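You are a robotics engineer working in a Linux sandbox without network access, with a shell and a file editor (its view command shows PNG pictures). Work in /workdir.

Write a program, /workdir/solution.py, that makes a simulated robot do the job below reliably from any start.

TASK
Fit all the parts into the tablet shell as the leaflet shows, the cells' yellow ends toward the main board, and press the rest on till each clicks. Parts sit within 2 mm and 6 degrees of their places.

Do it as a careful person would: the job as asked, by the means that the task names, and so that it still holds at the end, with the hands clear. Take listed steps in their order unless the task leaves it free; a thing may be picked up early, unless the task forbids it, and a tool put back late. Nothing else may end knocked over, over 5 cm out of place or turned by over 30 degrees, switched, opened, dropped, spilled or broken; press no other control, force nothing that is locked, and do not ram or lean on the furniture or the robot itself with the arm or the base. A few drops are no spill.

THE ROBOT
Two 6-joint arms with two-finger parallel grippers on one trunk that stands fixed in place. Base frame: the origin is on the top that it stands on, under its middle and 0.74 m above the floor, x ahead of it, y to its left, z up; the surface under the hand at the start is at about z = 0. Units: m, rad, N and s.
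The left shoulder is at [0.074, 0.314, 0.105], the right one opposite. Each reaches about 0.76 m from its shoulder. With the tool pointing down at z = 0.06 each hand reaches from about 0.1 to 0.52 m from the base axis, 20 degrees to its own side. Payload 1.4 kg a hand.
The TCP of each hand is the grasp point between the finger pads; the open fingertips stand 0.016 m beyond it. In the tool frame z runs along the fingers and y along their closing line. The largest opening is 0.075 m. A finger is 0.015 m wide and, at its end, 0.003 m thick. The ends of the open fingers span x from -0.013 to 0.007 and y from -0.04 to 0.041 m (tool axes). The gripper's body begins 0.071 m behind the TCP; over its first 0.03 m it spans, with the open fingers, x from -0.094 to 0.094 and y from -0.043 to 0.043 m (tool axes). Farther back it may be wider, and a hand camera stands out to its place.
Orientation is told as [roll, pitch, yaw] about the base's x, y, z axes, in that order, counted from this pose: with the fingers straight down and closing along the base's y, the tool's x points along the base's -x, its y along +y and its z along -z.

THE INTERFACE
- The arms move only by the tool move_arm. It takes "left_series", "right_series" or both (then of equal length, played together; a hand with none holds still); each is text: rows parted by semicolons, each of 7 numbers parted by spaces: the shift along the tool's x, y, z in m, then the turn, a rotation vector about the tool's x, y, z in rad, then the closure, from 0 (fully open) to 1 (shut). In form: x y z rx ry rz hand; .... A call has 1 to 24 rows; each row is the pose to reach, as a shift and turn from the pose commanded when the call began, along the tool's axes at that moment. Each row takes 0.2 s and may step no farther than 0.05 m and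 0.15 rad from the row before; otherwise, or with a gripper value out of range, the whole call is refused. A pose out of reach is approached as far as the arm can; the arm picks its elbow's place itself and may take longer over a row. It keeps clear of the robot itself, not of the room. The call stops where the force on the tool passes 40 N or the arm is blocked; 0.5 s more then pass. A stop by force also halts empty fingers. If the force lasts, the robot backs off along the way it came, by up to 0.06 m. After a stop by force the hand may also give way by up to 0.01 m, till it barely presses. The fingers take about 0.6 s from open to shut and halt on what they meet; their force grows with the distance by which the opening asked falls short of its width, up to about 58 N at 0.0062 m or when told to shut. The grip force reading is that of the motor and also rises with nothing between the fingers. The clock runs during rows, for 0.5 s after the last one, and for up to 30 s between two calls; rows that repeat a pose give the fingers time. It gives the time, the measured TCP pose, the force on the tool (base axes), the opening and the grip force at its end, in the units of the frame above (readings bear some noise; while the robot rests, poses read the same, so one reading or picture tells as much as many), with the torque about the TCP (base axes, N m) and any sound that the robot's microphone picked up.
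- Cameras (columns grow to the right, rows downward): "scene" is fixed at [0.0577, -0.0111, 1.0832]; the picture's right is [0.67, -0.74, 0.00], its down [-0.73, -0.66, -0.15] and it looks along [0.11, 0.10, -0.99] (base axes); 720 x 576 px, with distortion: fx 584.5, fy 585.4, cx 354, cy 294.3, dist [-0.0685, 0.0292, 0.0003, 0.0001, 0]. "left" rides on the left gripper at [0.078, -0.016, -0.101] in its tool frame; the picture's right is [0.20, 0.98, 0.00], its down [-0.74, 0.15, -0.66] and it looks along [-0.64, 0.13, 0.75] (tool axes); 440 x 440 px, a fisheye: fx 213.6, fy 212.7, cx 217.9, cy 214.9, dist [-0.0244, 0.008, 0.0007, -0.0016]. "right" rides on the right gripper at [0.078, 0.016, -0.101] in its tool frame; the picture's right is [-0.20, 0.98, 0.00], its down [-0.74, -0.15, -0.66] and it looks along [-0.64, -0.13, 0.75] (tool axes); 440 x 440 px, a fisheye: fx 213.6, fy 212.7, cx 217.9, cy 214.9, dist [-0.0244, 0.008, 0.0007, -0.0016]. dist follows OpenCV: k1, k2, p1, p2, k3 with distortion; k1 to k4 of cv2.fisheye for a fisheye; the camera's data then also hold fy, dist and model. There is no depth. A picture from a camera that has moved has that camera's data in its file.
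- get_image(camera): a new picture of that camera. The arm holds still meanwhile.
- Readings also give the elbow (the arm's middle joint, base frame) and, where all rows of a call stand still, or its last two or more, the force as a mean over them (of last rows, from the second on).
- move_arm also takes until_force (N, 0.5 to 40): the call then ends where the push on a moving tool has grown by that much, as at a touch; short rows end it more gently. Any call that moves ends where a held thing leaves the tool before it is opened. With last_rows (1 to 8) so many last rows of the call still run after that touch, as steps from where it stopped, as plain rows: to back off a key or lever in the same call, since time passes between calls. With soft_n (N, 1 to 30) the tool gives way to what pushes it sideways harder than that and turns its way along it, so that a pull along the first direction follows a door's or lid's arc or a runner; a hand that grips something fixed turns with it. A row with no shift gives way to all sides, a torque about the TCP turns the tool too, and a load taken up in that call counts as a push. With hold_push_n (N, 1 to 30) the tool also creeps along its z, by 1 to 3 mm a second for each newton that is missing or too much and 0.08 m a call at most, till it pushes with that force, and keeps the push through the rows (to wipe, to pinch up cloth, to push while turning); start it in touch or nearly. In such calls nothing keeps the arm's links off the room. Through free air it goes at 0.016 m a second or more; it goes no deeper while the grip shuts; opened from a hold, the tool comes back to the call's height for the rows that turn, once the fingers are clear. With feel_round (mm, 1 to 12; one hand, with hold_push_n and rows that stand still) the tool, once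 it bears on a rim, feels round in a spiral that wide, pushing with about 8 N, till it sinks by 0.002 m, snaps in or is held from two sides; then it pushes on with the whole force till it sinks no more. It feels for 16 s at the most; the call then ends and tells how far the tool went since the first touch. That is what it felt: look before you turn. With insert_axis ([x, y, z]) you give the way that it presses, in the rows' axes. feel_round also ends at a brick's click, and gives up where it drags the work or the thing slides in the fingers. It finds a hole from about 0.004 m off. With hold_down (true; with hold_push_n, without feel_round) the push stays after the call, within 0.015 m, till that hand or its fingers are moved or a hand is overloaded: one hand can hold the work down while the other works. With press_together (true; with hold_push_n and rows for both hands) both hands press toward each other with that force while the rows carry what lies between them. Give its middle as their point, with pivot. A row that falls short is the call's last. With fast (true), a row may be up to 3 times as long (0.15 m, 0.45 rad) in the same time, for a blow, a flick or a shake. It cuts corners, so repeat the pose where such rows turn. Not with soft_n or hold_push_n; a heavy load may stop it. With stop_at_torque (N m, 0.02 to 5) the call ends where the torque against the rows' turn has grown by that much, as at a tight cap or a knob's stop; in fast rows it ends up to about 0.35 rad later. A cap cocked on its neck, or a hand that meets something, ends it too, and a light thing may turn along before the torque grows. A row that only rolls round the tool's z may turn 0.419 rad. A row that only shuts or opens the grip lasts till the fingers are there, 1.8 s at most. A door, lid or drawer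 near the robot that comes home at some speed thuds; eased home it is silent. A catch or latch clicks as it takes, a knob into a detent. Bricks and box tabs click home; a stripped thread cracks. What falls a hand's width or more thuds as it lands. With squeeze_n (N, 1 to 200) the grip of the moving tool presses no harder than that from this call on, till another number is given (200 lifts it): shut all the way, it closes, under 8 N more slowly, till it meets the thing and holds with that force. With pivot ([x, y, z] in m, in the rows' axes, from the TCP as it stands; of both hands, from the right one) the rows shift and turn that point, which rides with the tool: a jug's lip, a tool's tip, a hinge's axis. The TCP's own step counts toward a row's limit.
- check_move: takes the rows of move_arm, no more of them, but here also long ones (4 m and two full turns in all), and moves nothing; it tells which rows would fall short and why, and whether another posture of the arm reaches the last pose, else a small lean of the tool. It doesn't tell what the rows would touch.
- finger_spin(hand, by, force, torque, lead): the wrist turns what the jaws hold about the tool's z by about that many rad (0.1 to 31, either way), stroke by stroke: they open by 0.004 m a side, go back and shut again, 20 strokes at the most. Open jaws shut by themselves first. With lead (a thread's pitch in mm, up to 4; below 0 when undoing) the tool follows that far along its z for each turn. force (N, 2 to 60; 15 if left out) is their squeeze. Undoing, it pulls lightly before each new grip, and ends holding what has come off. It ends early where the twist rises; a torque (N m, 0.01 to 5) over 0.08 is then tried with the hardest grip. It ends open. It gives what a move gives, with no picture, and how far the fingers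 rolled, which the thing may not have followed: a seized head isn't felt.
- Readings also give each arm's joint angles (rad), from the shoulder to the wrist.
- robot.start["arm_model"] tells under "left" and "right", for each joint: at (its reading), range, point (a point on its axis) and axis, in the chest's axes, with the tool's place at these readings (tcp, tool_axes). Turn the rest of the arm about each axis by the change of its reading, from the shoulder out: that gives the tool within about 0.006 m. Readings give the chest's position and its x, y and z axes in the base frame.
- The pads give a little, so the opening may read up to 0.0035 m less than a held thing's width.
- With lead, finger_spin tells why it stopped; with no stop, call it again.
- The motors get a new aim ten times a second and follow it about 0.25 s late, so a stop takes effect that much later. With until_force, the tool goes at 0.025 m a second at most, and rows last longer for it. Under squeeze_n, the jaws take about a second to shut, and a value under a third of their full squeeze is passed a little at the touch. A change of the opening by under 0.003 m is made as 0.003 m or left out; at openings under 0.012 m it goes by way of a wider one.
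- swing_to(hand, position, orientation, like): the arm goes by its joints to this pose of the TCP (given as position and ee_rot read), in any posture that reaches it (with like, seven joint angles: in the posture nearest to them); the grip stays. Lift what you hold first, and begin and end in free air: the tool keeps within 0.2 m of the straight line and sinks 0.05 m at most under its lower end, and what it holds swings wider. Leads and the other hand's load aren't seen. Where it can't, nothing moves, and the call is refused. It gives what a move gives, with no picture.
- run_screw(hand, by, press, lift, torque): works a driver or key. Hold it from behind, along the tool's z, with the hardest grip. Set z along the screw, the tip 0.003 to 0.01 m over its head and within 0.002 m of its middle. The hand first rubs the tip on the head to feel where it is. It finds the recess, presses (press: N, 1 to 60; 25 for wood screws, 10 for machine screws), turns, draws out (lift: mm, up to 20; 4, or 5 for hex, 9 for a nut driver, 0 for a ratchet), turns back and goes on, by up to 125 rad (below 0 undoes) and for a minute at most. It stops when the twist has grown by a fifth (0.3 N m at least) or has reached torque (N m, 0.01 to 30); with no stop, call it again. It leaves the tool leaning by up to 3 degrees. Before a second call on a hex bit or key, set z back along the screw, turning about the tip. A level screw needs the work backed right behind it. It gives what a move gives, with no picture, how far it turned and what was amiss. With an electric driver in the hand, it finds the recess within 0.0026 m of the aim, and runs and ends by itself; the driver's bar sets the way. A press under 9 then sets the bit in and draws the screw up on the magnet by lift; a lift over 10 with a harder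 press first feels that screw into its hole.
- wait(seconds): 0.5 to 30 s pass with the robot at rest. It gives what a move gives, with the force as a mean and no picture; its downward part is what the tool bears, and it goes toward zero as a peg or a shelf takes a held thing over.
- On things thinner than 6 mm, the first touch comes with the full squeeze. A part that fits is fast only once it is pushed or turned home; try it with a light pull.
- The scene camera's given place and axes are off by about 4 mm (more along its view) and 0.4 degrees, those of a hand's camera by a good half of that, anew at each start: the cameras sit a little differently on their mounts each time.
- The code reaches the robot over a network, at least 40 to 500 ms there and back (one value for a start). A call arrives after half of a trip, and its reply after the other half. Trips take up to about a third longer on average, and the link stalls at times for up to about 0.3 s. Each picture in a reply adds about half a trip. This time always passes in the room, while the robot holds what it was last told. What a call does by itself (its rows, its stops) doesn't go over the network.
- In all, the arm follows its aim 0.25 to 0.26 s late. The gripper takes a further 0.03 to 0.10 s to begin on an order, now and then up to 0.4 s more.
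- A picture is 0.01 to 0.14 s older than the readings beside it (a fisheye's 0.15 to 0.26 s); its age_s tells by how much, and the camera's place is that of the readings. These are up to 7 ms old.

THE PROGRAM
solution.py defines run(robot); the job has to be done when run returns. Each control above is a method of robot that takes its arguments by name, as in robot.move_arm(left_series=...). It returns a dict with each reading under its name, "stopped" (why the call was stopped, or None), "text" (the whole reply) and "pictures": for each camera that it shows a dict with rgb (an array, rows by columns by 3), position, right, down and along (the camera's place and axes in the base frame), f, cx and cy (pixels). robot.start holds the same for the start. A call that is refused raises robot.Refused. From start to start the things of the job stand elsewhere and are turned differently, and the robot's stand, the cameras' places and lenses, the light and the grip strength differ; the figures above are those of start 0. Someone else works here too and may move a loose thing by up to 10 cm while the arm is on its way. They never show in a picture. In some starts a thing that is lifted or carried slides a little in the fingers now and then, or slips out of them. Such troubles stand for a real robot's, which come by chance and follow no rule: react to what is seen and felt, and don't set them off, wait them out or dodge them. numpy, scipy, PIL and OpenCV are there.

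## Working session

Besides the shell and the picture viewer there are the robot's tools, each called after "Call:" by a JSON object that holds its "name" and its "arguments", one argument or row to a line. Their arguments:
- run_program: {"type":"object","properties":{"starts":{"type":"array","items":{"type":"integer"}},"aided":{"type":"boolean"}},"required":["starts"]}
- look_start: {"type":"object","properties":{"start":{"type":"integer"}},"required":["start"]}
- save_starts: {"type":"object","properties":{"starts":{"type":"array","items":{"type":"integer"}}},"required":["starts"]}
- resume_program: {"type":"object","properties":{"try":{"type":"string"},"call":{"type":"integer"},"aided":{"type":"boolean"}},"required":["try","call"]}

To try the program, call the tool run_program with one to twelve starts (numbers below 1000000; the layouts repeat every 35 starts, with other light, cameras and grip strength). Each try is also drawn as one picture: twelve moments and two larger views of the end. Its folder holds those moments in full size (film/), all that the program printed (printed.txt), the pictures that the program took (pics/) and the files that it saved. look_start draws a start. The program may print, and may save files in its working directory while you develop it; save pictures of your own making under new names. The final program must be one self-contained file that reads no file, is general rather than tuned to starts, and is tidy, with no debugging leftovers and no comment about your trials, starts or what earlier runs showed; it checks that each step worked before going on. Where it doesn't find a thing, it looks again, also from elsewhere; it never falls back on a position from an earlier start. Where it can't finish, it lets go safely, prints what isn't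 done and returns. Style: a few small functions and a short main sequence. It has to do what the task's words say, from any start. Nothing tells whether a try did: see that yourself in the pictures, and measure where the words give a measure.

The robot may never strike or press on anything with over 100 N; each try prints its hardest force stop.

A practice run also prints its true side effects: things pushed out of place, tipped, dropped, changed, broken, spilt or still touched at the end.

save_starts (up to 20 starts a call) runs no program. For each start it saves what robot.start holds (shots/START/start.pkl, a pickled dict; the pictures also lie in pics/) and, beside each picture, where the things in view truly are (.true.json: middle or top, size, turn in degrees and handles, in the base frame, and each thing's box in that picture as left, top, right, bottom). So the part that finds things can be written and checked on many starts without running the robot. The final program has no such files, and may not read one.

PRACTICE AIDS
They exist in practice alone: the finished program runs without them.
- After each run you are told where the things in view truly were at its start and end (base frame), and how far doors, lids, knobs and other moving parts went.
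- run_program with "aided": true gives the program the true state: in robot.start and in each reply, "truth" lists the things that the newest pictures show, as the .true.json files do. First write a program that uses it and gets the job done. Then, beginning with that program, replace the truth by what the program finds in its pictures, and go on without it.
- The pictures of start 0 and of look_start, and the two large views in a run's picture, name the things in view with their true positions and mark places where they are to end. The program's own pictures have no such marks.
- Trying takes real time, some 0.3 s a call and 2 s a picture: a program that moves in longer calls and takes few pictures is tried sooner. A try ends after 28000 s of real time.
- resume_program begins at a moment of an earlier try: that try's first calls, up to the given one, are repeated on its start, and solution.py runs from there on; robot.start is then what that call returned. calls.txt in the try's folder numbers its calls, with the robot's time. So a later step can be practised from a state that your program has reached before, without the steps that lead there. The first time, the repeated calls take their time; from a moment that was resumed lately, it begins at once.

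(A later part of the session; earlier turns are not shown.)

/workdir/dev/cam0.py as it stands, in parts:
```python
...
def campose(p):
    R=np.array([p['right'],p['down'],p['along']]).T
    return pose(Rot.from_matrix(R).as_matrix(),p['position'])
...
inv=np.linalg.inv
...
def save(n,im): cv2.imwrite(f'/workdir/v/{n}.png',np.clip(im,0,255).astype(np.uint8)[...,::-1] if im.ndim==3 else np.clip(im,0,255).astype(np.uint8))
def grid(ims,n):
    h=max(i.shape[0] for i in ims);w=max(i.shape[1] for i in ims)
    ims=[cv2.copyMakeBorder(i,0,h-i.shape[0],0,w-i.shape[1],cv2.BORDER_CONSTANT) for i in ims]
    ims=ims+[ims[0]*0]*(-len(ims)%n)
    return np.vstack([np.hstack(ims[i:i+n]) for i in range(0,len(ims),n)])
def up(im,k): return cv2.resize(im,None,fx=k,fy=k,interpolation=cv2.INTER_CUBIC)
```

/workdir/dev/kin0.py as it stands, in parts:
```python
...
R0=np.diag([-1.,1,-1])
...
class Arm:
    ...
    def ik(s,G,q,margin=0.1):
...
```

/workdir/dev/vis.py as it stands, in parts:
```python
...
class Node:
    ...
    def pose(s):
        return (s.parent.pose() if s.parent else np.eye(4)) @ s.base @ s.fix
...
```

```bash
cd /workdir; cat dev/models.py dev/kin0.py dev/cam0.py; cat solution.py
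```

```text
from vis import *
ALU=(130,130,137,25); PATCH=(88,88,93,12); BLACK=(38,38,40,10); ORANGE=(215,105,40,20); WHITE=(180,183,183,15); STEEL=(150,148,145,60)
GOLD=(190,160,70,40); BLUE=(35,50,100,20); GREEN=(35,85,55,18); FILM=(190,110,40,20); COPPER=(170,85,40,35); YELLOW=(205,160,45,20); PAPER=(205,203,195,20); DARK=(55,54,54,12); MESH=(115,112,112,25)
D=dict(floor=17,rim=3.7,sw=244,sh=164,guide_h=2,guide_t=1.5,clear=.3,cellx=40,celly=-14,spx=99,spy=48,camx=70,camy=50,boardy=48,chy=-67,inset=1,
       clampx=128,clampy=45,clampw=12,clamph=30,clampz=2,wall=2.8,rib=2,bguide=4,plate=10,platew=276,plateh=140,
       tw=170,th=234,tz=6,ped=12,pinset=3,lcx=42,lcy=77,lsy=-12,lky=-82,tw2=170,th2=234,rbx=-21,rby=94,rhx=-22,rhy=40,rcy=-10,rcx=8,rchx=-45,rchy=-78,rsx=21,rlx=68,rly=57,
       sp_h=6,sp_mw=14,sp_mh=22,lc_h=4.5,lc_H=6.5,lc_d=10,sc_h=4,sc_H=6,sc_d=7,mo_h=4,mo_d=5,can_h=2,hs_h=1,
       rb_w=10,rb_h=2,rb_p=7,rb_f=1.5,rb_f0=1,ch_t=1.2,ch_bx=17,ch_bw=7,ch_bh=12,ch_bz=4,ch_uw=9,ch_uh=7,ch_uy=-4.5,ch_uz=4.5,ch_cy=4,ch_cw=12,ch_ch=5,ch_cz=2.5,
       ce_h=4.5,ce_y=9,ce_wy=-21,ce_wh=8,mb_t=1.2,mb_lx=-20,mb_sx=22,mb_fy=6,mb_fz=2.5,mb_fw=1.5,mb_cx=40,mb_cy=-11,mb_cw=12,mb_ch=5,mb_cz=2.5,mb_fi=0,mb_gw=9,mb_gh=2,mb_chip=2.4)
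D.update(floor=18,rim=3.6,clear=.35,wall=2.5,rib=1.3,bguide=3.1,plate=10,platew=275,plateh=139,th=236,th2=236,tz=5,lcy=75,lsy=-15,lky=-85,rbx=-22,rby=93,rhx=-25,rhy=37,rcy=-13,rcx=5,rchx=-47.5,rchy=-81,rsx=18,rlx=65.5,rly=54,
 sp_h=6,sp_mw=14.4,sp_mh=20.5,lc_h=5,lc_H=6.5,lc_d=11.2,sc_h=4.5,sc_H=6,sc_d=8,mo_h=4.2,rb_p=8,rb_f=1.,rb_f0=.5,ch_t=1.5,ch_bz=3.5,ch_uw=9,ch_uh=7,ch_uy=-5,ce_wy=-20.5,ce_wh=8.4,mb_t=1.5,mb_lx=-24,mb_fw=1.9,mb_cy=-11.5,mb_cz=3)
def shell(D=D):
    g=type('G',(),D); z=g.floor
    S=[box(0,0,g.platew,g.plateh,0,g.plate,(55,53,53,12),edges='t'),box(0,0,g.sw,g.sh,z-2,z,ALU,r=10,edges='')]
    for s in (-1,1):
        S+=[box(s*(g.sw-g.wall)/2,0,g.wall,g.sh-20,z-2,z+g.rim,ALU,edges='t'),box(0,s*(g.sh-g.wall)/2,g.sw-20,g.wall,z-2,z+g.rim,ALU,edges='t')]
        S+=[box(s*g.clampx,t*g.clampy,g.clampw,g.clamph,g.plate,z+g.clampz,ORANGE,edges='t') for t in (-1,1)]
    seats=[(s*g.cellx,g.celly,55,66) for s in (-1,1)]+[(s*g.spx,t*g.spy,20,34) for s in (-1,1) for t in (-1,1)]
    seats+=[(-g.camx,g.camy,15,15),(g.camx,g.camy,11,11),(-g.spx,0,12,12),(0,g.chy,44,16),(0,g.boardy,104,32)]
    S+=[box(x,g.boardy,8,28,z,z+g.rib,ALU) for x in (-44,0,44)]
    for x,y,w,h in seats:
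        S.append(box(x,y,w-2*g.inset,h-2*g.inset,z,z+.05,PATCH))
        a,b=w/2+g.clear,h/2+g.clear; t=g.guide_t; la,lb=min(7,w*.3),min(7,h*.3); top=z+(g.guide_h if w<100 else g.bguide)
        for sx in (-1,1):
            for sy in (-1,1):
                S+=[box(x+sx*(a+t-(la+t)/2),y+sy*(b+t/2),la+t,t,z,top,BLACK,BLACK,edges='t'),box(x+sx*(a+t/2),y+sy*(b-lb/2),t,lb,z,top,BLACK,BLACK,edges='t')]
    return S
SIZE=dict(speaker=(20,34),large=(15,15),small=(11,11),motor=(12,12),cell=(55,66),board=(104,32),charger=(44,16),longcan=(30,16),shortcan=(22,16),longrib=(12,108),shortrib=(12,30),spreader=(80,18))
def stands(D=D):
    g=type('G',(),D)
    return dict(trayL=[('cell',s*g.lcx,g.lcy,0) for s in (-1,1)]+[('speaker',x,g.lsy,0) for x in (-66,-22,22,66)]+[('motor',-50,g.lky,0),('large',0,g.lky,0),('small',50,g.lky,0)],
      trayR=[('board',g.rbx,g.rby,0),('spreader',g.rhx,g.rhy,0),('longcan',g.rcx,g.rcy,0),('shortcan',g.rcx-60,g.rcy,0),('charger',g.rchx,g.rchy,180),('shortrib',g.rsx,g.rchy,0),('shortrib',g.rsx+44,g.rchy,0),('longrib',g.rlx,g.rly,0)])
def parts(D=D,at=(0,0,0),sg=1):
    g=type('G',(),D)
    def b(x,y,w,h,z0,z1,*a,**k): return box(sg*x+at[0],sg*y+at[1],w,h,z0+at[2],z1+at[2],*a,**k)
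    def ribbon(L): return [b(0,0,g.rb_w,L-2*g.rb_p,g.rb_f0,g.rb_f,FILM)]+[b(0,s*(L-g.rb_p)/2,12,g.rb_p,0,g.rb_h,STEEL) for s in (-1,1)]
    def socket(x,y,w,h,z0,z1): return [b(x,y,w,h,z0,z1,BLACK),b(x,y,g.mb_gw,g.mb_gh,z1,z1+.05,GOLD)]
    def fence(x,w): return [b(x,g.mb_fy,w-2*g.mb_fi,16-2*g.mb_fi,g.mb_t,g.mb_fz,STEEL),b(x,g.mb_fy,w-2*g.mb_fi-2*g.mb_fw,16-2*g.mb_fi-2*g.mb_fw,g.mb_fz,g.mb_fz+.05,BLACK)]
    return dict(speaker=lambda:[b(0,0,20,34,0,g.sp_h,DARK,BLACK),b(0,0,g.sp_mw,g.sp_mh,g.sp_h,g.sp_h+.05,MESH)],
      large=lambda:[b(0,0,15,15,0,g.lc_h,STEEL),b(0,0,g.lc_d,g.lc_d,g.lc_h,g.lc_H,BLACK,BLACK,r=g.lc_d/2)],
      small=lambda:[b(0,0,11,11,0,g.sc_h,STEEL),b(0,0,g.sc_d,g.sc_d,g.sc_h,g.sc_H,BLACK,BLACK,r=g.sc_d/2)],
      motor=lambda:[b(0,0,12,12,0,g.mo_h,GOLD,r=6),b(0,0,g.mo_d,g.mo_d,g.mo_h,g.mo_h+.3,BLACK,r=g.mo_d/2)],
      longcan=lambda:[b(0,0,30,16,0,g.can_h,STEEL)],shortcan=lambda:[b(0,0,22,16,0,g.can_h,STEEL)],spreader=lambda:[b(0,0,80,18,0,g.hs_h,COPPER)],
      longrib=lambda:ribbon(108),shortrib=lambda:ribbon(30),
      charger=lambda:[b(0,0,44,16,0,g.ch_t,BLUE),b(0,g.ch_uy,g.ch_uw,g.ch_uh,g.ch_t,g.ch_uz,STEEL)]+[b(s*g.ch_bx,0,g.ch_bw,g.ch_bh,g.ch_t,g.ch_bz,DARK) for s in (-1,1)]+socket(0,g.ch_cy,g.ch_cw,g.ch_ch,g.ch_t,g.ch_cz),
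      cell=lambda:[b(0,0,55,66,0,g.ce_h,DARK),b(0,33-g.ce_y/2,55,g.ce_y,g.ce_h,g.ce_h+.05,YELLOW),b(0,g.ce_wy,55,g.ce_wh,g.ce_h,g.ce_h+.05,PAPER)],
      board=lambda:[b(0,0,104,32,0,g.mb_t,GREEN)]+fence(g.mb_lx,30)+fence(g.mb_sx,22)+sum([socket(s*g.mb_cx,g.mb_cy,g.mb_cw,g.mb_ch,g.mb_t,g.mb_cz) for s in (-1,0,1)],[]))
def tray(name,D=D,full=True):
    g=type('G',(),D); w,h=(g.tw,g.th) if name=='trayL' else (g.tw2,g.th2)
    S=[box(0,0,w,h,0,g.tz,WHITE,edges='t')]
    for k,x,y,a in stands(D)[name]:
        S.append(box(x,y,SIZE[k][0]-2*g.pinset,SIZE[k][1]-2*g.pinset,g.tz,g.ped,WHITE))
        if full and k not in ('cell','board'): S+=parts(D,(x,y,g.ped),-1 if a else 1)[k]()
    return S
def make(D=D):
    M={k:f() for k,f in parts(D).items()}
    M.update(shell=shell(D),trayL=tray('trayL',D),trayR=tray('trayR',D))
    return M
import numpy as np, pickle
from scipy.spatial.transform import Rotation as Rot
R0=np.diag([-1.,1,-1])
def rv(v): return Rot.from_rotvec(v).as_matrix()
def pose(R=np.eye(3),p=(0,0,0)):
    T=np.eye(4);T[:3,:3]=R;T[:3,3]=p;return T
class Arm:
    def __init__(s,start,h):
        m=start['arm_model'][h]; k=[0,1,3,4,5,6]
        s.at=np.array(m['at'])[k]; s.lim=np.array(m['range'])[k]
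        s.pt=np.array(m['point'])[k]+start['chest position']; s.ax=np.array(m['axis'])[k]
        s.ax/=np.linalg.norm(s.ax,axis=1)[:,None]
        s.T0=pose(Rot.from_matrix(np.array(m['tool_axes']).T).as_matrix(),np.array(m['tcp'])+start['chest position'])
    def fk(s,q):
        T=np.eye(4);J=[]
        for a,p,d in zip(s.ax,s.pt,q-s.at):
            J.append((T[:3,:3]@a,T[:3,:3]@p+T[:3,3]))
            R=rv(a*d);T=T@pose(R,p-R@p)
        T=T@s.T0
        return T,np.array([np.r_[np.cross(a,T[:3,3]-p),a] for a,p in J]).T,J
    def ik(s,G,q,margin=0.1):
        q=q.copy()
        for i in range(60):
            T,J,_=s.fk(q)
            e=np.r_[G[:3,3]-T[:3,3],Rot.from_matrix(G[:3,:3]@T[:3,:3].T).as_rotvec()]
            if np.abs(e).max()<1e-5: return q
            dq=J.T@np.linalg.solve(J@J.T+1e-5*np.eye(6),e)
            q=np.clip(q+dq*min(1,0.4/np.abs(dq).max()),s.lim[:,0]+margin,s.lim[:,1]-margin)
        return None
if __name__=='__main__':
    np.set_printoptions(precision=4,suppress=True,linewidth=200)
    for st in (0,1,5):
      d=pickle.load(open(f'../shots/{st}/start.pkl','rb'))
      for h in ('left','right'):
        a=Arm(d,h)
        T,J,JJ=a.fk(np.array([0,0,np.pi/2,0,np.pi/2,0]))
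        print(h,a.lim.T);print(T);print(np.array(JJ).reshape(6,6))
    a=Arm(d,'right')
    for pitch in (0.3,0,-0.2,-0.4,-0.8):
      for z in (0.015,0.035,0.06,0.1,0.14,0.2,0.3):
        ok=[r for r in np.arange(0.04,0.75,0.01) if a.ik(pose(rv([0,pitch,0])@R0,[0.06+r,-0.3,z]),np.array([0,.3,1.6,1.2,1.57,0])) is not None]
        print(pitch,z,(round(min(ok),2),round(max(ok),2),len(ok)) if ok else None)
import numpy as np, cv2, pickle
from kin0 import *
np.set_printoptions(precision=4,suppress=True,linewidth=200)
def campose(p):
    R=np.array([p['right'],p['down'],p['along']]).T
    return pose(Rot.from_matrix(R).as_matrix(),p['position'])
def project(p,X):
    X=np.asarray(X,float);d=p['dist']
    x,y,z=X[...,0],X[...,1],X[...,2]
    if p['model']=='fisheye':
        r=np.hypot(x,y)+1e-12;t=np.arctan2(r,z);t2=t*t
        s=t*(1+t2*(d[0]+t2*(d[1]+t2*(d[2]+t2*d[3]))))/r
        u,v=x*s,y*s
    else:
        z=np.maximum(z,1e-3);x=x/z;y=y/z;r2=np.minimum(x*x+y*y,1.5)
        s=1+r2*(d[0]+r2*(d[1]+r2*d[4]))
        u=x*s+2*d[2]*x*y+d[3]*(r2+2*x*x);v=y*s+d[2]*(r2+2*y*y)+2*d[3]*x*y
    return np.stack([p['f']*u+p['cx'],p['fy']*v+p['cy']],-1)
def tr(T,X): return np.asarray(X)@T[:3,:3].T+T[:3,3]
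inv=np.linalg.inv
def rectify(p,Tco,xr,yr,res,z=0,img=None):
    xs=np.arange(xr[0],xr[1],res)+res/2;ys=np.arange(yr[1],yr[0],-res)-res/2
    X,Y=np.meshgrid(xs,ys)
    uv=project(p,tr(Tco,np.stack([X,Y,np.full_like(X,z)],-1))).astype(np.float32)
    return cv2.remap(p['rgb'] if img is None else img,uv[...,0],uv[...,1],cv2.INTER_CUBIC)
def save(n,im): cv2.imwrite(f'/workdir/v/{n}.png',np.clip(im,0,255).astype(np.uint8)[...,::-1] if im.ndim==3 else np.clip(im,0,255).astype(np.uint8))
def grid(ims,n):
    h=max(i.shape[0] for i in ims);w=max(i.shape[1] for i in ims)
    ims=[cv2.copyMakeBorder(i,0,h-i.shape[0],0,w-i.shape[1],cv2.BORDER_CONSTANT) for i in ims]
    ims=ims+[ims[0]*0]*(-len(ims)%n)
    return np.vstack([np.hstack(ims[i:i+n]) for i in range(0,len(ims),n)])
def up(im,k): return cv2.resize(im,None,fx=k,fy=k,interpolation=cv2.INTER_CUBIC)
import numpy as np, time, pickle, os, sys
def run(robot):
    log=[]; last=[None]
    def pic(c,tag=''):
        r=robot.get_image(camera=c); r['tag']=tag; r['last']=last[0]; log.append(r)
    def sw(h,p,o,tag='',cam=None):
        try:
            last[0]=robot.swing_to(hand=h,position=list(map(float,p)),orientation=list(map(float,o)))
        except robot.Refused as e:
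            print('refused',p,o,e); return
        last[0]=robot.wait(seconds=0.5)
        pic(cam or h,tag)
    def mv(h,rows,tag,g=0,**k):
        last[0]=robot.move_arm(**{h+'_series':';'.join(' '.join('%.5f'%x for x in list(r)+[0]*(6-len(r))+[g]) for r in rows)},**k)
        pic(h,(tag,rows[-1]))
    sw('left',[0.3,0.25,0.12],[0,0,0],'trayL')
    sw('left',[0.33,0.04,0.075],[0,-.1,0],'shell')
    for ax in range(3):
        for s in [1]*6+[-1]*8:
            d=[0,0,0];d[ax]=s*.0007
            mv('left',[d],'step')
    for k in range(3):
        last[0]=robot.wait(seconds=1); pic('left',('wait',[0,0,0]))
    # returns to the same command from different sides
    for d in ([.01,0,0],[-.01,0,0],[0,.01,0],[0,-.01,0],[0,0,.01],[0,0,-.01],[0,0,-.02],[0,0,-.02]):
        mv('left',[d,d,[0,0,0]],('back',d))
    # dither
    for d in ([.01,0,0],[-.01,0,0],[0,.01,0],[0,-.01,0]):
        mv('left',[d,d]+[[a*np.sign(d[0]+d[1])]*2+[0] for a in (-.003,.002,-.0015,.001,-.0005)]+[[0,0,0]],('dither',d))
    for g in (.2,.4,.6,.8,1,0):
        mv('left',[[0,0,0]]*2,'grip',g)
    sw('left',[0.3,0.1,0.13],[0,0,0],'shell')
    sw('right',[0.3,-0.02,0.17],[0,-1.2,1.57],'fing')
    sw('right',[0.3,0.02,0.2],[0,-1.2,1.57],'fing')
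    sw('left',[0.3,0.1,0.13],[0,0,1.57],'fing','right')
    mv('left',[[0,0,0]]*2,'grip',1); pic('right','fing')
    pickle.dump((robot.start,log),open('log.pkl','wb'))
```

```bash
cd /workdir; cat dev/calib.py dev/t3.py dev/t4.py dev/t5.py; cat tab.py; ls runs/005_start1 runs/006_start1 | head -30; ls v | head -80
```

```text
"""dev: refine model dimensions over many views. make(D)-> dict body name -> solids"""
from models import *
import vis
def locate_samples(bodies,poses,m):
    out=[]
    for bi in np.unique(m['body']):
        E=np.concatenate([s.edges for s in bodies[bi].solids]); idx=np.flatnonzero(m['body']==bi)
        X=apply(inv(poses[bi]),m['X'][idx]); t=E[:,1]-E[:,0]
        u=np.clip(((X[:,None]-E[:,0])*t).sum(-1)/(t*t).sum(1),0,1)
        e=norm(X[:,None]-E[:,0]-u[...,None]*t,axis=-1).argmin(1)
        out.append((bi,idx,e,u[np.arange(len(e)),e]))
    return out
def calibrate(D,free,make,cases,rounds=4,stages=NEAR[1:],verbose=True):
    """cases: list of (world,view,camera,bodies). bodies' solids are rebuilt by make(D)[body.kind]"""
    for it in range(rounds):
        base=make(D); H=np.zeros((len(free),)*2); G=np.zeros(len(free)); sup=[]
        edges=lambda M:{k:np.concatenate([s.edges for s in v]) for k,v in M.items()}
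        E0=edges(base); dE=[]
        for p in free:
            E1=edges(make({**D,p:D[p]+.001})); dE.append({k:(E1[k]-E0[k])/.001 for k in E0})
        for w,v,cam,bodies in cases:
            for b in bodies:
                if b.name in base: b.solids=base[b.name]
            fit(w,v,cam,bodies,stages,commit=False,coarse=0)
            X,n,body,placed,A,rows=linearise(w,v,cam,bodies,None)
            sh,like,cost=profiles(v,X,n,body,placed,2.5,.25)
            g,ww=pull(sh,like,np.zeros(len(X)),.5); sup.append((ww*.25>.3).mean())
            back=inv(cam.pose());poses=[back@b.pose() for b in bodies]
            Jp=np.zeros((len(X),len(free)))
            for bi,idx,e,u in locate_samples(bodies,poses,dict(X=X,body=body)):
                if bodies[bi].name not in base: continue
                for j in range(len(free)):
                    d=dE[j][bodies[bi].name][e]; d=(d[:,0]*(1-u[:,None])+d[:,1]*u[:,None])@poses[bi][:3,:3].T
                    Jp[idx,j]=(d*n[idx]).sum(1)*v.f/norm(X[idx],axis=1)
            J=rows(n); S=A@w.P@A.T; Hx=(J.T*ww)@J; C=S@inv(np.eye(len(S))+Hx@S); B=(Jp.T*ww)@J
            H+=(Jp.T*ww)@Jp-B@C@B.T; G+=Jp.T@g-B@C@(J.T@g)
        d=np.clip(np.linalg.solve(H+np.eye(len(free))*2,G),-1.5,1.5)
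        for p,x in zip(free,d): D[p]=round(D[p]+x,3)
        if verbose: print('support',np.round(np.mean(sup),3),'step',np.abs(d).max().round(3))
    sd=np.sqrt(np.diag(inv(H+np.eye(len(free))*.01)))
    print({p:f'{D[p]:.2f}~{s:.2f}' for p,s in zip(free,sd)})
    return sup
def mosaic(items,xr,yr,res,z):
    """items: (view, cam_from_body)"""
    X,Y=np.meshgrid(np.arange(xr[0],xr[1],res)+res/2,np.arange(yr[1],yr[0],-res)-res/2)
    Pts=np.dstack([X,Y,X*0+z])*MM; acc=0;tot=1e-9
    for v,T in items:
        C=apply(T,Pts); d=norm(C,axis=-1); c=abs(C@T[:3,2])/d
        uv=v.project(C)
        w=cv2.remap(v.free,uv,None,cv2.INTER_NEAREST)*(c**2/d)**6*((uv[...,1]<175)|(abs(uv[...,0]-218)<40)|(abs(uv[...,0]-218)>140))
        acc=acc+w[...,None]*cv2.remap(v.pic['rgb'],uv,None,cv2.INTER_CUBIC);tot=tot+w[...,None]
    return acc/tot
import time,pickle,sys
from cam0 import save,grid,campose
from calib import *
from kin0 import Arm
st,log=pickle.load(open('../runs/005_start1/log.pkl','rb'))
def arm_nodes(w,h,pic,last):
    a=Arm(st,h);q=np.array(last[h+'_joint angles'])[[0,1,3,4,5,6]]
    T,J,ax=a.fk(q); C=campose(pic); out=np.zeros((6,6))
    for k,(d,p) in enumerate(ax): out[:,k]=adjoint(inv(C))@np.r_[np.cross(p,d),d]
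    return out
M=make();res={}
POS=dict(shell=([.311,-.0085,0],-90),trayL=([.332,.245,0],-90),trayR=([.339,-.266,0],-88),board=([.17,-.222,0],-104),cell=([.139,-.042,0],135))
for h in ('left','right'):
  off=np.zeros(6);C=np.diag([.02,.02,.02,.04,.04,.04])**2
  for i,r in enumerate(log):
    if r['tag'] not in('shell','trayL','trayR') or list(r['pictures'])!=[h]: continue
    p=r['pictures'][h]; v=View(p); best=None
    for k in range(5):
        w=World(); B=arm_nodes(w,h,p,r['last']); e=B@off
        cam=Node(w,'cam',None,campose(p)@frame(e[:3],e[3:]),[.003]*3+[.01]*3); w.P+=B@(C+np.eye(6)*.008**2)@B.T
        bodies=[Node(w,n,None,frame(c,[0,0,np.radians(a)]),[.002,.002,.003*(n=='shell'),0,0,.01],M[n]) for n,(c,a) in POS.items()]
        m=fit(w,v,cam,bodies,NEAR[:1]+NEAR,commit=False,coarse=1+k)
        s=(m['good']>.3).mean()
        if best is None or s>best[0]: best=(s,cam,bodies,B,m)
        if s>.7: break
    s,cam,bodies,B,m=best
    print(i,round(s,2),k,end='; ')
    if s>.55:
        y=twist(inv(campose(p))@cam.pose()); R=np.diag([.003]*3+[.015]*3)**2
        K=C@B.T@inv(B@C@B.T+R); off=off+K@(y-B@off); C=C-K@B@C
        res[i]=(cam.pose(),{b.name:b.pose() for b in bodies})
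  print(h,off.round(3))
pickle.dump(res,open('allcams.pkl','wb'))
import time,pickle,sys
from cam0 import save,grid,campose
from calib import *
st,log=pickle.load(open('../runs/005_start1/log.pkl','rb'))
res=pickle.load(open('allcams.pkl','rb')); M=make(); cases=[]
for i,(C,B) in res.items():
    w=World(); cam=Node(w,'cam',None,C,[.003]*3+[.02]*3)
    cases.append((w,View(list(log[i]['pictures'].values())[0]),cam,[Node(w,n,None,T,[.002,.002,.003*(n=='shell'),0,0,.01],M[n]) for n,T in B.items()]))
def mos(name,xr,yr,res,z):
    it=[]
    for w,v,cam,bs in cases:
        b=[b for b in bs if b.name==name][0]; it.append((v,inv(cam.pose())@b.pose()))
    return mosaic(it,xr,yr,res,z)
if __name__=='__main__':
    fixed='floor sw sh cellx celly spx spy camx camy boardy chy inset clampx clampy clampw clamph mb_chip rb_f0 ped'.split()
    calibrate(D,[k for k in D if k not in fixed],make,cases,7)
    print('shell z',np.round([c[3][0].pose()[2,3]*1e3 for c in cases],1))
    pickle.dump(D,open('D.pkl','wb'))
    pickle.dump({i:(c[2].pose(),{b.name:b.pose() for b in c[3]}) for i,c in zip(res,cases)},open('allcams.pkl','wb'))
    save('a',grid([mos('trayL',(-90,90),(-100,20),.2,16),mos('trayR',(-90,90),(-100,20),.2,14),mos('board',(-56,56),(-20,20),.125,2),mos('cell',(-35,35),(-38,38),.2,4.5)],2))
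import time,pickle,sys
from cam0 import save,grid,campose,up
from calib import *
from kin0 import R0
st,log=pickle.load(open('../runs/006_start1/log.pkl','rb'))
M=make(); prevs=pickle.load(open('allcams.pkl','rb'))
E=inv(campose(pickle.load(open('../runs/005_start1/log.pkl','rb'))[1][16]['pictures']['left']))@prevs[16][0]
TC=frame([.0788,-.0158,-.1006],Rotation.from_matrix(np.array([[.2032,-.7389,-.6425],[.9791,.1527,.1341],[-.001,-.6563,.7545]])).as_matrix())
ref=None;c=np.zeros(3)
for i,r in enumerate(log[1:60]):
    p=r['pictures']['left']; v=View(p); w=World()
    cam=Node(w,'cam',None,campose(p)@E,[.002]*3+[.01]*3)
    sh=Node(w,'shell',None,frame([.311,-.0085,0],[0,0,-np.pi/2]),[0]*6,M['shell'])
    m=fit(w,v,cam,[sh],NEAR,commit=False,coarse=1)
    E=inv(campose(p))@cam.pose()
    T=cam.pose()@inv(TC); Tr=campose(p)@inv(TC)
    if ref is None: ref=(T,Tr)
    if r['tag'][0]=='step': c+=r['tag'][1]
    a,b=twist(inv(ref[0])@T)*1e3,twist(inv(ref[1])@Tr)*1e3
    l=r['last']
    print(str(r['tag'][0])[:32].ljust(8),(c*1e3).round(1),'read',b.round(1),'true',a[:3].round(2),a[3:].round(0),(m['good']>.3).mean().round(2),l['left_contact_force'])
import json,pickle,numpy as np
for s in range(35):
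    d=pickle.load(open(f'shots/{s}/start.pkl','rb'))
    th={}
    for c in ['scene','left','right']:
        for t in json.load(open(f'shots/{s}/pics/000_{c}.true.json'))['things']:
            th[(t['name'],tuple(t['centre']))]=t
    p=d['pictures']['scene']
    print(f"== {s} cam {p['position']} f {p['f']} n={len(th)} L {d['left_position']} R {d['right_position']} base {d['arm_model']['left']['point'][0]} {d['arm_model']['right']['point'][0]} chest {d['chest position']}")
    out=[]
    for k,t in th.items():
        if t['name'] in('battery cell','main board','large camera','charging board','long ribbon') or t['name'] not in ('short ribbon','speaker box','small camera','vibration motor','long shield can','short shield can'):
            out.append(f"{t['name'][:6]} {t['centre']} y{t['yaw']:.0f} t{t['tilt']}")
    print('   ',' | '.join(out))
runs/005_start1:
calls.txt
film
film.png
log.pkl
pics
printed.txt
solution.py

runs/006_start1:
calls.txt
film
film.png
log.pkl
pics
printed.txt
solution.py
a.png
b.png
leaf1.png
m0.png
m12.png
m16.png
m4.png
m8.png
```

View /workdir/start0/pics/000_scene.png

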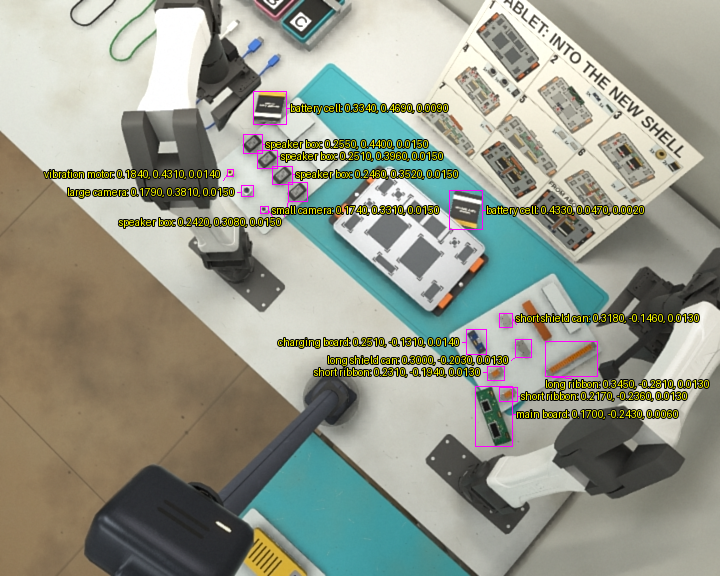

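```bash
cd /workdir/dev; cat > t6.py <<'E'
import pickle
from cam0 import *
st,log=pickle.load(open('../runs/006_start1/log.pkl','rb'))
ims=[]
for i in (64,59,60,61,62,63):
    p=log[i]['pictures']['left']; print(i,log[i]['tag'],log[i]['last']['left_grip_width'])
    ims.append(up(p['rgb'][150:330,68:368],2))
save('a',grid(ims,2))
save('b',up(log[64]['pictures']['left']['rgb'],2))
E
python3 t6.py
```

```text
64 ('grip', [0, 0, 0]) 0.0749
59 ('grip', [0, 0, 0]) 0.0598
60 ('grip', [0, 0, 0]) 0.0451
61 ('grip', [0, 0, 0]) 0.0301
62 ('grip', [0, 0, 0]) 0.015
63 ('grip', [0, 0, 0]) 0.0
```

View /workdir/v/a.png

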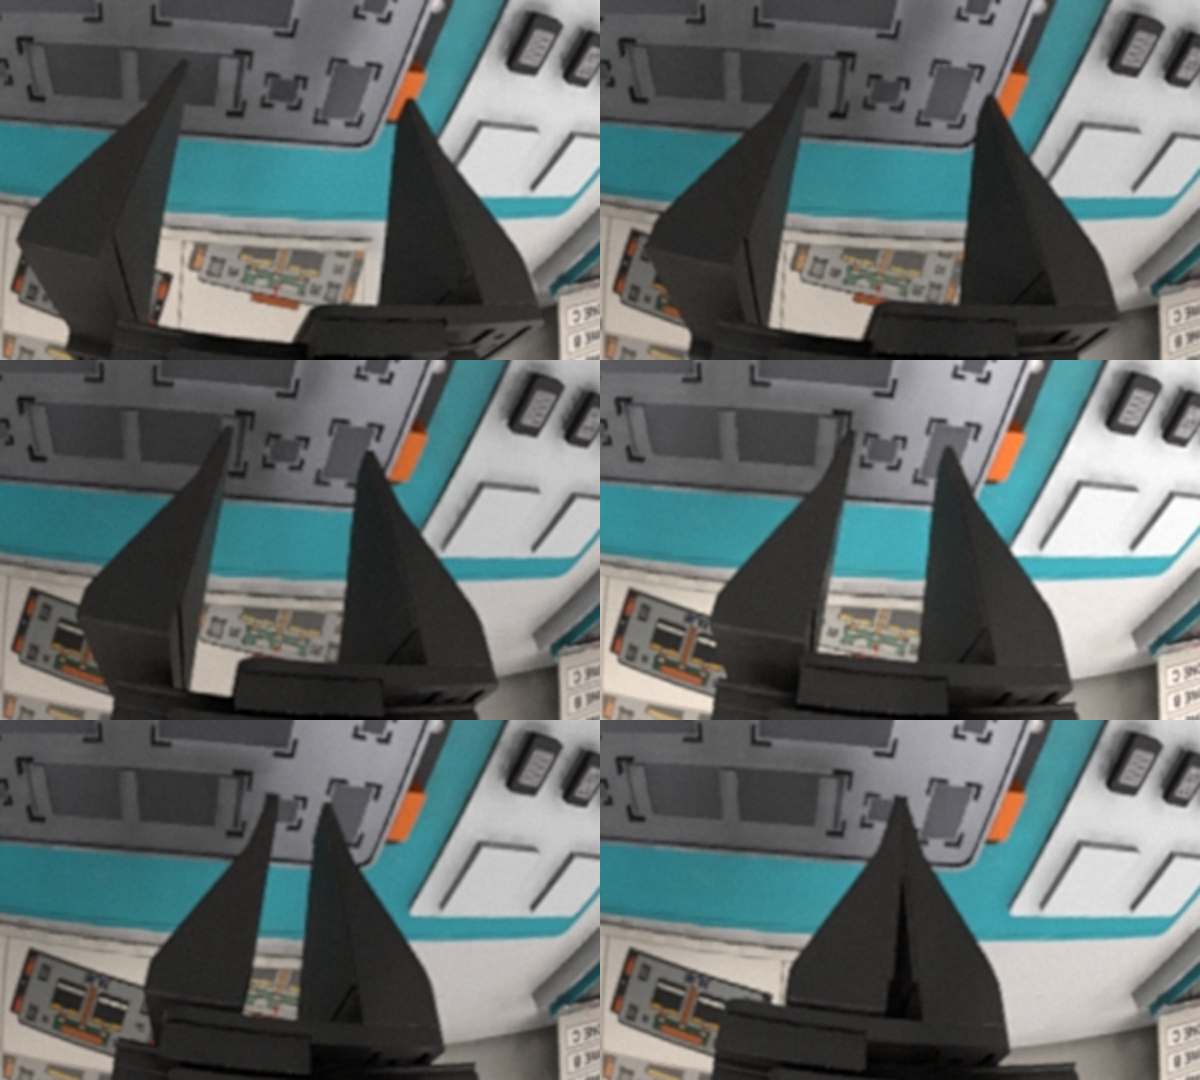

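View /workdir/v/b.png

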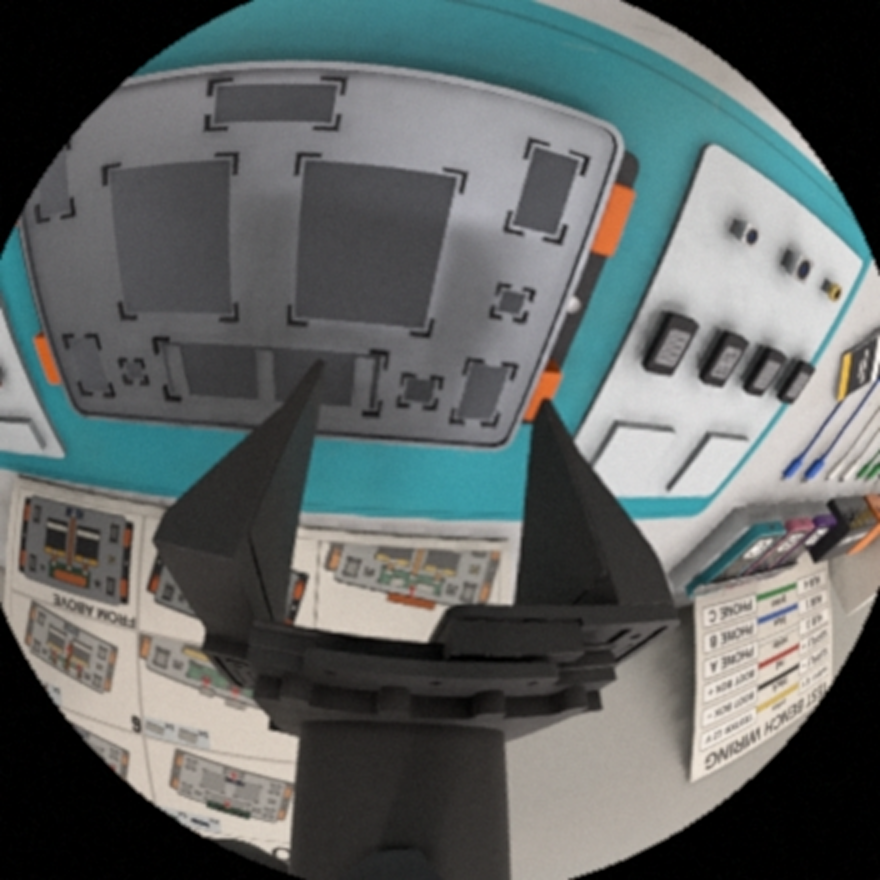

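```bash
cd /workdir/dev; cat > t7.py <<'E'
import pickle
from cam0 import *
st,log=pickle.load(open('../runs/006_start1/log.pkl','rb'))
a=Arm(st,'left')
print(st['arm_model']['left'])
print(log[1]['last']['text'])
print({k:v for k,v in log[1]['pictures']['left'].items() if k!='rgb'})
def tool(l): return pose(Rot.from_euler('xyz',l['left_ee_rot']).as_matrix()@R0,l['left_position'])
C=pose(Rot.from_euler('xyz',[0,-.1,0]).as_matrix()@R0,[0.33,0.04,0.075])
TC=pose(Rot.from_matrix(np.array([[.2032,-.7389,-.6425],[.9791,.1527,.1341],[-.001,-.6563,.7545]])).as_matrix(),[.0788,-.0158,-.1006])
np.set_printoptions(precision=1,suppress=True,linewidth=200)
ref=None
for r in log[1:59]:
    l=r['last']; q=np.array(l['left_joint angles'])[[0,1,3,4,5,6]]
    if r['tag'][0]=='step': C=C@pose(p=r['tag'][1])
    qr=a.ik(campose(r['pictures']['left'])@inv(TC),q); qc=a.ik(C,q)
    if ref is None: ref=qr; print(q*1e3,(qr-q)*1e3)
    print(str(r['tag'][0])[:6].ljust(6),'q',(qr-ref)*1e3,'cmd-q',(qc-qr)*1e3)
E
python3 t7.py
```

```text
{'at': [0.00716, 0.43825, 0.0, 1.37288, 1.34181, 1.56486, 0.00942], 'range': [[-2.58309, 3.01942], [-1.53589, 2.05949], [0.0, 0.0], [0.03491, 3.05433], [-1.53589, 1.53589], [0.03491, 3.10669], [-2.05949, 2.05949]], 'point': [[0.06, 0.3, -0.0409], [0.08, 0.2998, 0.0], [0.08, 0.2998, 0.0], [0.192, 0.299, 0.2391], [0.4443, 0.2972, 0.239], [0.4829, 0.297, 0.1646], [0.443, 0.297, 0.1297]], 'axis': [[0.0, 0.0, -1.0], [0.0072, 1.0, 0.0], [0.0, 0.0, 0.0], [0.0072, 1.0, 0.0], [0.0072, 1.0, 0.0], [0.9999, -0.0072, -0.0115], [0.0115, 0.0058, 0.9999]], 'slides': [False, False, False, False, False, False, False], 'tcp': [0.3975, 0.2962, -0.0007], 'tool_axes': [[-0.9999, -0.0022, 0.0115], [-0.0022, 1.0, -0.0058], [-0.0115, -0.0058, -0.9999]]}
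t: 5.4
left_position: [0.329, 0.0381, 0.0768]
left_ee_rot: [-0.007, -0.106, -0.009]
left_contact_force: [-0.5, 1.1, 0.2]
left_mean force: [-1.04, 0.78, -0.32]
left_wrist_torque: [-0.04, -0.02, 0.0]
left_grip_width: 0.0749
left_grasp_force: 0.1
left_joint angles: [0.724, 0.456, 0.0, 1.442, 1.159, 1.635, 0.712]
left_elbow: [0.162, 0.2101, 0.342]
right_position: [0.3996, -0.2958, 0.1274]
right_ee_rot: [0.005, 0.016, 0.0]
right_contact_force: [0.7, -0.9, -0.6]
right_mean force: [-0.14, 0.03, -0.2]
right_wrist_torque: [-0.01, 0.02, 0.0]
right_grip_width: 0.0749
right_grasp_force: 0.1
right_joint angles: [0.009, 0.457, 0.0, 1.257, 1.445, 1.566, 0.009]
right_elbow: [0.196, -0.2991, 0.3422]
chest position: [0.0, -0.0, 0.1049]
chest axes: [[1.0, 0.0, 0.0], [0.0, 1.0, 0.0], [0.0, 0.0, 1.0]]
{'position': array([0.2395, 0.0242, 0.1684]), 'right': array([-0.1931,  0.9807, -0.0277]), 'down': array([0.6662, 0.1518, 0.7301]), 'along': array([ 0.7203,  0.1226, -0.6827]), 'f': 213.6, 'cx': 217.9, 'cy': 214.9, 'fy': 212.7, 'dist': array([-0.0244,  0.008 ,  0.0007, -0.0016]), 'model': 'fisheye', 'age_s': 0.241}
[ 724.  456. 1442. 1159. 1635.  712.] [-0.2 -1.9  1.3 -0.3  0.2  0.3]
s      q [0. 0. 0. 0. 0. 0.] cmd-q [-5.   9.6 -7.1  7.5  1.3  4.1]
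step   q [ 0.3  0.3 -0.4  0.1  0.   0.9] cmd-q [-4.1  7.3 -3.4  6.2  1.4  4.4]
step   q [ 0.8  0.3 -1.   0.3 -0.   2.1] cmd-q [-3.5  5.2  0.5  4.9  1.5  4.3]
step   q [ 0.9  0.4 -1.1  0.5  0.1  2.1] cmd-q [-2.4  3.   3.9  3.5  1.6  5.5]
step   q [ 1.3  0.5  2.6 -0.2 -0.1  2.6] cmd-q [-1.6  1.   3.5  3.1  1.8  6.1]
step   q [ 2.2 -0.4  9.  -0.6 -0.5  4.7] cmd-q [-1.4 -0.2  0.3  2.3  2.3  5.2]
step   q [ 2.4 -0.6  9.4 -0.5 -0.5  4.9] cmd-q [-0.4 -2.1  3.3  1.1  2.4  6.2]
step   q [ 2.4 -0.5  9.7 -0.8 -0.4  5. ] cmd-q [-1.5 -0.1 -0.3  2.5  2.2  4.9]
step   q [ 2.5 -0.5  9.8 -0.3 -0.4  5.5] cmd-q [-2.8  1.9 -3.7  3.1  2.1  3.3]
step   q [ 1.2 -0.6 10.  -0.1 -0.4  5. ] cmd-q [-2.8  4.  -7.2  4.1  2.   2.5]
step   q [ 0.2 -0.2  9.3 -0.1 -0.3  5.1] cmd-q [-2.9  5.7 -9.8  5.3  1.9  1.3]
step   q [-0.   0.   9.  -0.1 -0.3  5. ] cmd-q [ -3.8   7.6 -12.8   6.4   1.7   0.2]
step   q [-0.8  0.7  3.8  1.  -0.   4.4] cmd-q [ -4.3   9.  -10.9   6.5   1.4  -0.3]
step   q [-2.   0.8  2.6  1.1 -0.   4.4] cmd-q [ -4.1  11.  -13.    7.5   1.3  -1.5]
step   q [-4.1  1.1  0.2  1.7 -0.3  3.8] cmd-q [ -3.2  12.8 -14.    8.2   1.5  -2.1]
step   q [-4.3  1.2 -0.4  2.  -0.2  3.8] cmd-q [ -4.4  10.8 -10.6   6.8   1.3  -3.3]
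step   q [-7.3  1.2 -1.4  2.3 -0.4  2.5] cmd-q [-2.7  8.8 -6.8  5.6  1.4 -3.4]
step   q [-7.3  1.5 -1.7  2.8 -0.3  2.6] cmd-q [-4.1  6.7 -3.8  4.1  1.2 -4.9]
step   q [-9.   1.6 -1.9  2.7 -0.3  1.6] cmd-q [-3.7  4.7 -0.8  3.3  1.1 -5.2]
step   q [-10.4   1.7  -0.6   1.   -0.2   0.3] cmd-q [-3.6  2.8  0.6  4.   0.8 -5.2]
step   q [-10.9   1.2   1.7   2.1  -0.1   0.2] cmd-q [-4.5  1.4  1.1  1.9  0.7 -6.5]
step   q [-10.5   1.7   1.5   2.4  -0.1   0.3] cmd-q [-3.5  2.7 -1.5  2.6  0.8 -5.3]
step   q [-9.9  1.7  1.9  2.2 -0.1  0.5] cmd-q [-2.8  4.6 -4.7  3.7  0.8 -4.1]
step   q [-9.7  1.4  1.8  1.8 -0.1  0.6] cmd-q [-1.6  6.8 -7.3  5.1  0.9 -2.8]
step   q [-8.1  2.1  1.7  2.   0.   0.6] cmd-q [-1.9  7.9 -9.9  5.9  1.  -1.5]
step   q [-7.9  2.3  1.4  1.9 -0.   0.7] cmd-q [ -0.7   9.6 -12.4   6.9   1.1  -0.3]
step   q [-6.8  5.5 -6.   3.9  0.3  0.9] cmd-q [-0.6  8.3 -7.8  6.   0.8  0.9]
step   q [-6.8  5.4 -6.   3.8  0.4  0.9] cmd-q [  0.8  10.3 -10.6   7.    0.9   2.2]
step   q [-5.5  6.3 -7.9  5.1  0.4  1.3] cmd-q [  0.8  11.4 -11.5   6.7   1.    3.1]
step   q [-5.6  7.  -7.9  4.   0.3  1.1] cmd-q [ 0.8 11.  -9.3  5.2  1.   3.2]
step   q [-6.8  9.1 -6.8  2.6  0.2  0.3] cmd-q [ 1.9  9.4 -8.3  4.   1.2  3.9]
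step   q [-6.6  9.3 -7.2  2.7  0.2  0.5] cmd-q [ 1.6  9.7 -5.9  1.4  1.2  3.6]
step   q [-6.1  9.5 -7.7  2.2  0.2  0.5] cmd-q [ 1.  10.  -3.4 -0.6  1.2  3.5]
step   q [-6.1  9.6 -7.8  2.4  0.2  0.5] cmd-q [ 0.9 10.4 -1.3 -3.3  1.1  3.3]
step   q [-6.   9.1 -7.4 -0.3  0.2  1.1] cmd-q [ 0.6 11.4  0.4 -3.2  1.1  2.6]
step   q [-6.   9.2 -7.2 -0.5  0.2  1.1] cmd-q [ 0.7 10.8 -1.9 -0.4  1.2  2.8]
step   q [-5.8  9.3 -7.1 -0.1  0.2  1.2] cmd-q [ 0.6 10.2 -3.9  1.7  1.1  2.8]
step   q [-5.8  9.6 -7.8  0.8  0.2  1.1] cmd-q [ 0.7  9.4 -5.3  3.3  1.1  2.9]
step   q [-5.8  9.4 -7.9  2.6  0.2  1. ] cmd-q [ 0.9  9.1 -7.3  4.1  1.2  3.2]
step   q [-5.6  9.6 -8.2  2.7  0.2  1.2] cmd-q [ 0.8  8.5 -9.   6.6  1.1  3.1]
step   q [-5.   9.8 -8.6  5.4  0.5  2.2] cmd-q [  0.3   7.9 -10.7   6.4   0.9   2.2]
step   q [-5.   9.7 -8.6  5.3  0.5  2.2] cmd-q [  0.4   7.5 -12.9   9.    0.9   2.3]
step   q [ -4.7   9.7 -13.3   9.9   0.3   1.7] cmd-q [  0.2   7.  -10.3   7.1   1.1   3. ]
wait   q [ -4.4   9.8 -13.6   9.7   0.3   1.9] cmd-q [  0.    6.9 -10.    7.2   1.1   2.8]
wait   q [ -4.4   9.6 -13.8   9.8   0.3   1.8] cmd-q [ 0.   7.1 -9.8  7.1  1.1  2.8]
wait   q [ -4.4  10.  -14.5   9.9   0.4   1.9] cmd-q [-0.   6.7 -9.1  7.1  1.   2.8]
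('back q [  1.    3.5 -11.8  10.3   0.5   8. ] cmd-q [ -5.4  13.3 -11.9   6.7   0.8  -3.4]
('back q [ -6.3  32.6 -23.9  17.9   0.4   2.3] cmd-q [  1.9 -15.9   0.3  -1.    1.    2.3]
('back q [ -6.8   6.1 -12.4  11.9   0.7   2.3] cmd-q [  2.4  10.6 -11.2   5.1   0.7   2.4]
('back q [  0.8  28.2 -22.6  16.7   0.6   8.9] cmd-q [ -5.3 -11.4  -1.    0.3   0.8  -4.2]
('back q [-1.6 27.6 -7.9  7.7  0.4  7.8] cmd-q [ -2.8 -10.9 -15.7   9.3   1.   -3.1]
('back q [ -0.9  24.5 -18.7  11.2   0.6   7.8] cmd-q [-3.5 -7.8 -4.9  5.7  0.8 -3.2]
('back q [ -1.3  21.2 -28.2  19.1   0.5   7.9] cmd-q [-3.1 -4.4  4.6 -2.1  0.9 -3.2]
('back q [ -2.7  20.3 -24.1  19.2   0.7   6. ] cmd-q [-1.7 -3.6  0.5 -2.3  0.7 -1.4]
('dith q [ -0.6  10.7 -16.7  12.9   0.6   7. ] cmd-q [-3.9  6.  -6.9  4.   0.8 -2.3]
('dith q [ -5.4  22.5 -19.6  14.5   0.6   2.3] cmd-q [ 0.9 -5.7 -4.1  2.5  0.8  2.4]
('dith q [ -7.7   9.6 -15.8  11.8   0.4  -0.1] cmd-q [ 3.2  7.2 -7.9  5.2  1.   4.7]
('dith q [ -1.   20.7 -17.8  14.3   0.8   7.7] cmd-q [-3.4 -3.9 -5.9  2.7  0.6 -3.1]
```

```bash
cd /workdir/dev; cat > t8.py <<'E'
import pickle
from cam0 import *
st,log=pickle.load(open('../runs/006_start1/log.pkl','rb'))
TC=pose(Rot.from_matrix(np.array([[.2032,-.7389,-.6425],[.9791,.1527,.1341],[-.001,-.6563,.7545]])).as_matrix(),[.0788,-.0158,-.1006])
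p=log[64]['pictures']['left']
def ray(u,v):
    u=68+(u+.5)/2-.5;v=150+(v+.5)/2-.5
    x,y=cv2.fisheye.undistortPoints(np.array([[[u,v]]],float),np.array([[p['f'],0,p['cx']],[0,p['fy'],p['cy']],[0,0,1]]),np.array(p['dist']))[0,0]
    d=TC[:3,:3]@[x,y,1];return d/np.linalg.norm(d)
def tri(obs):
    A=0;b=0
    for y,u,v in obs:
        d=ray(u,v);M=np.eye(3)-np.outer(d,d);A=A+M;b=b+M@(TC[:3,3]*1e3-[0,y,0])
    return np.linalg.solve(A,b).round(1)
print('Ltip',tri([(-37.5,185,61),(-29.9,206,63),(-22.5,228,66),(-15,250,70),(-7.5,273,74)]))
print('Rtip',tri([(37.5,409,99),(29.9,389,95),(22.5,369,91),(15,347,86),(7.5,325,82)]))
print('L outer base',tri([(-37.5,19,240),(-29.9,46,249),(-22.5,77,256),(-15,112,262),(-7.5,147,269)]))
print('L inner base',tri([(-37.5,112,232),(-29.9,143,238),(-22.5,174,243),(-15,210,248)]))
print('R inner base',tri([(37.5,483,304),(29.9,456,304),(22.5,428,304),(15,396,303),(7.5,360,300)]))
save('a',grid([up(np.clip(log[i]['pictures']['left']['rgb'][170:250,140:300]*2.,0,255),7) for i in (64,62)],1))
E
python3 t8.py
```

```text
Ltip [ 0.1 -1.3 18.5]
Rtip [ 2.7  0.8 14.4]
L outer base [  1.8 -23.7 -60.1]
L inner base [ -1.9  -4.4 -50.2]
R inner base [  3.9   4.8 -62.7]
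```

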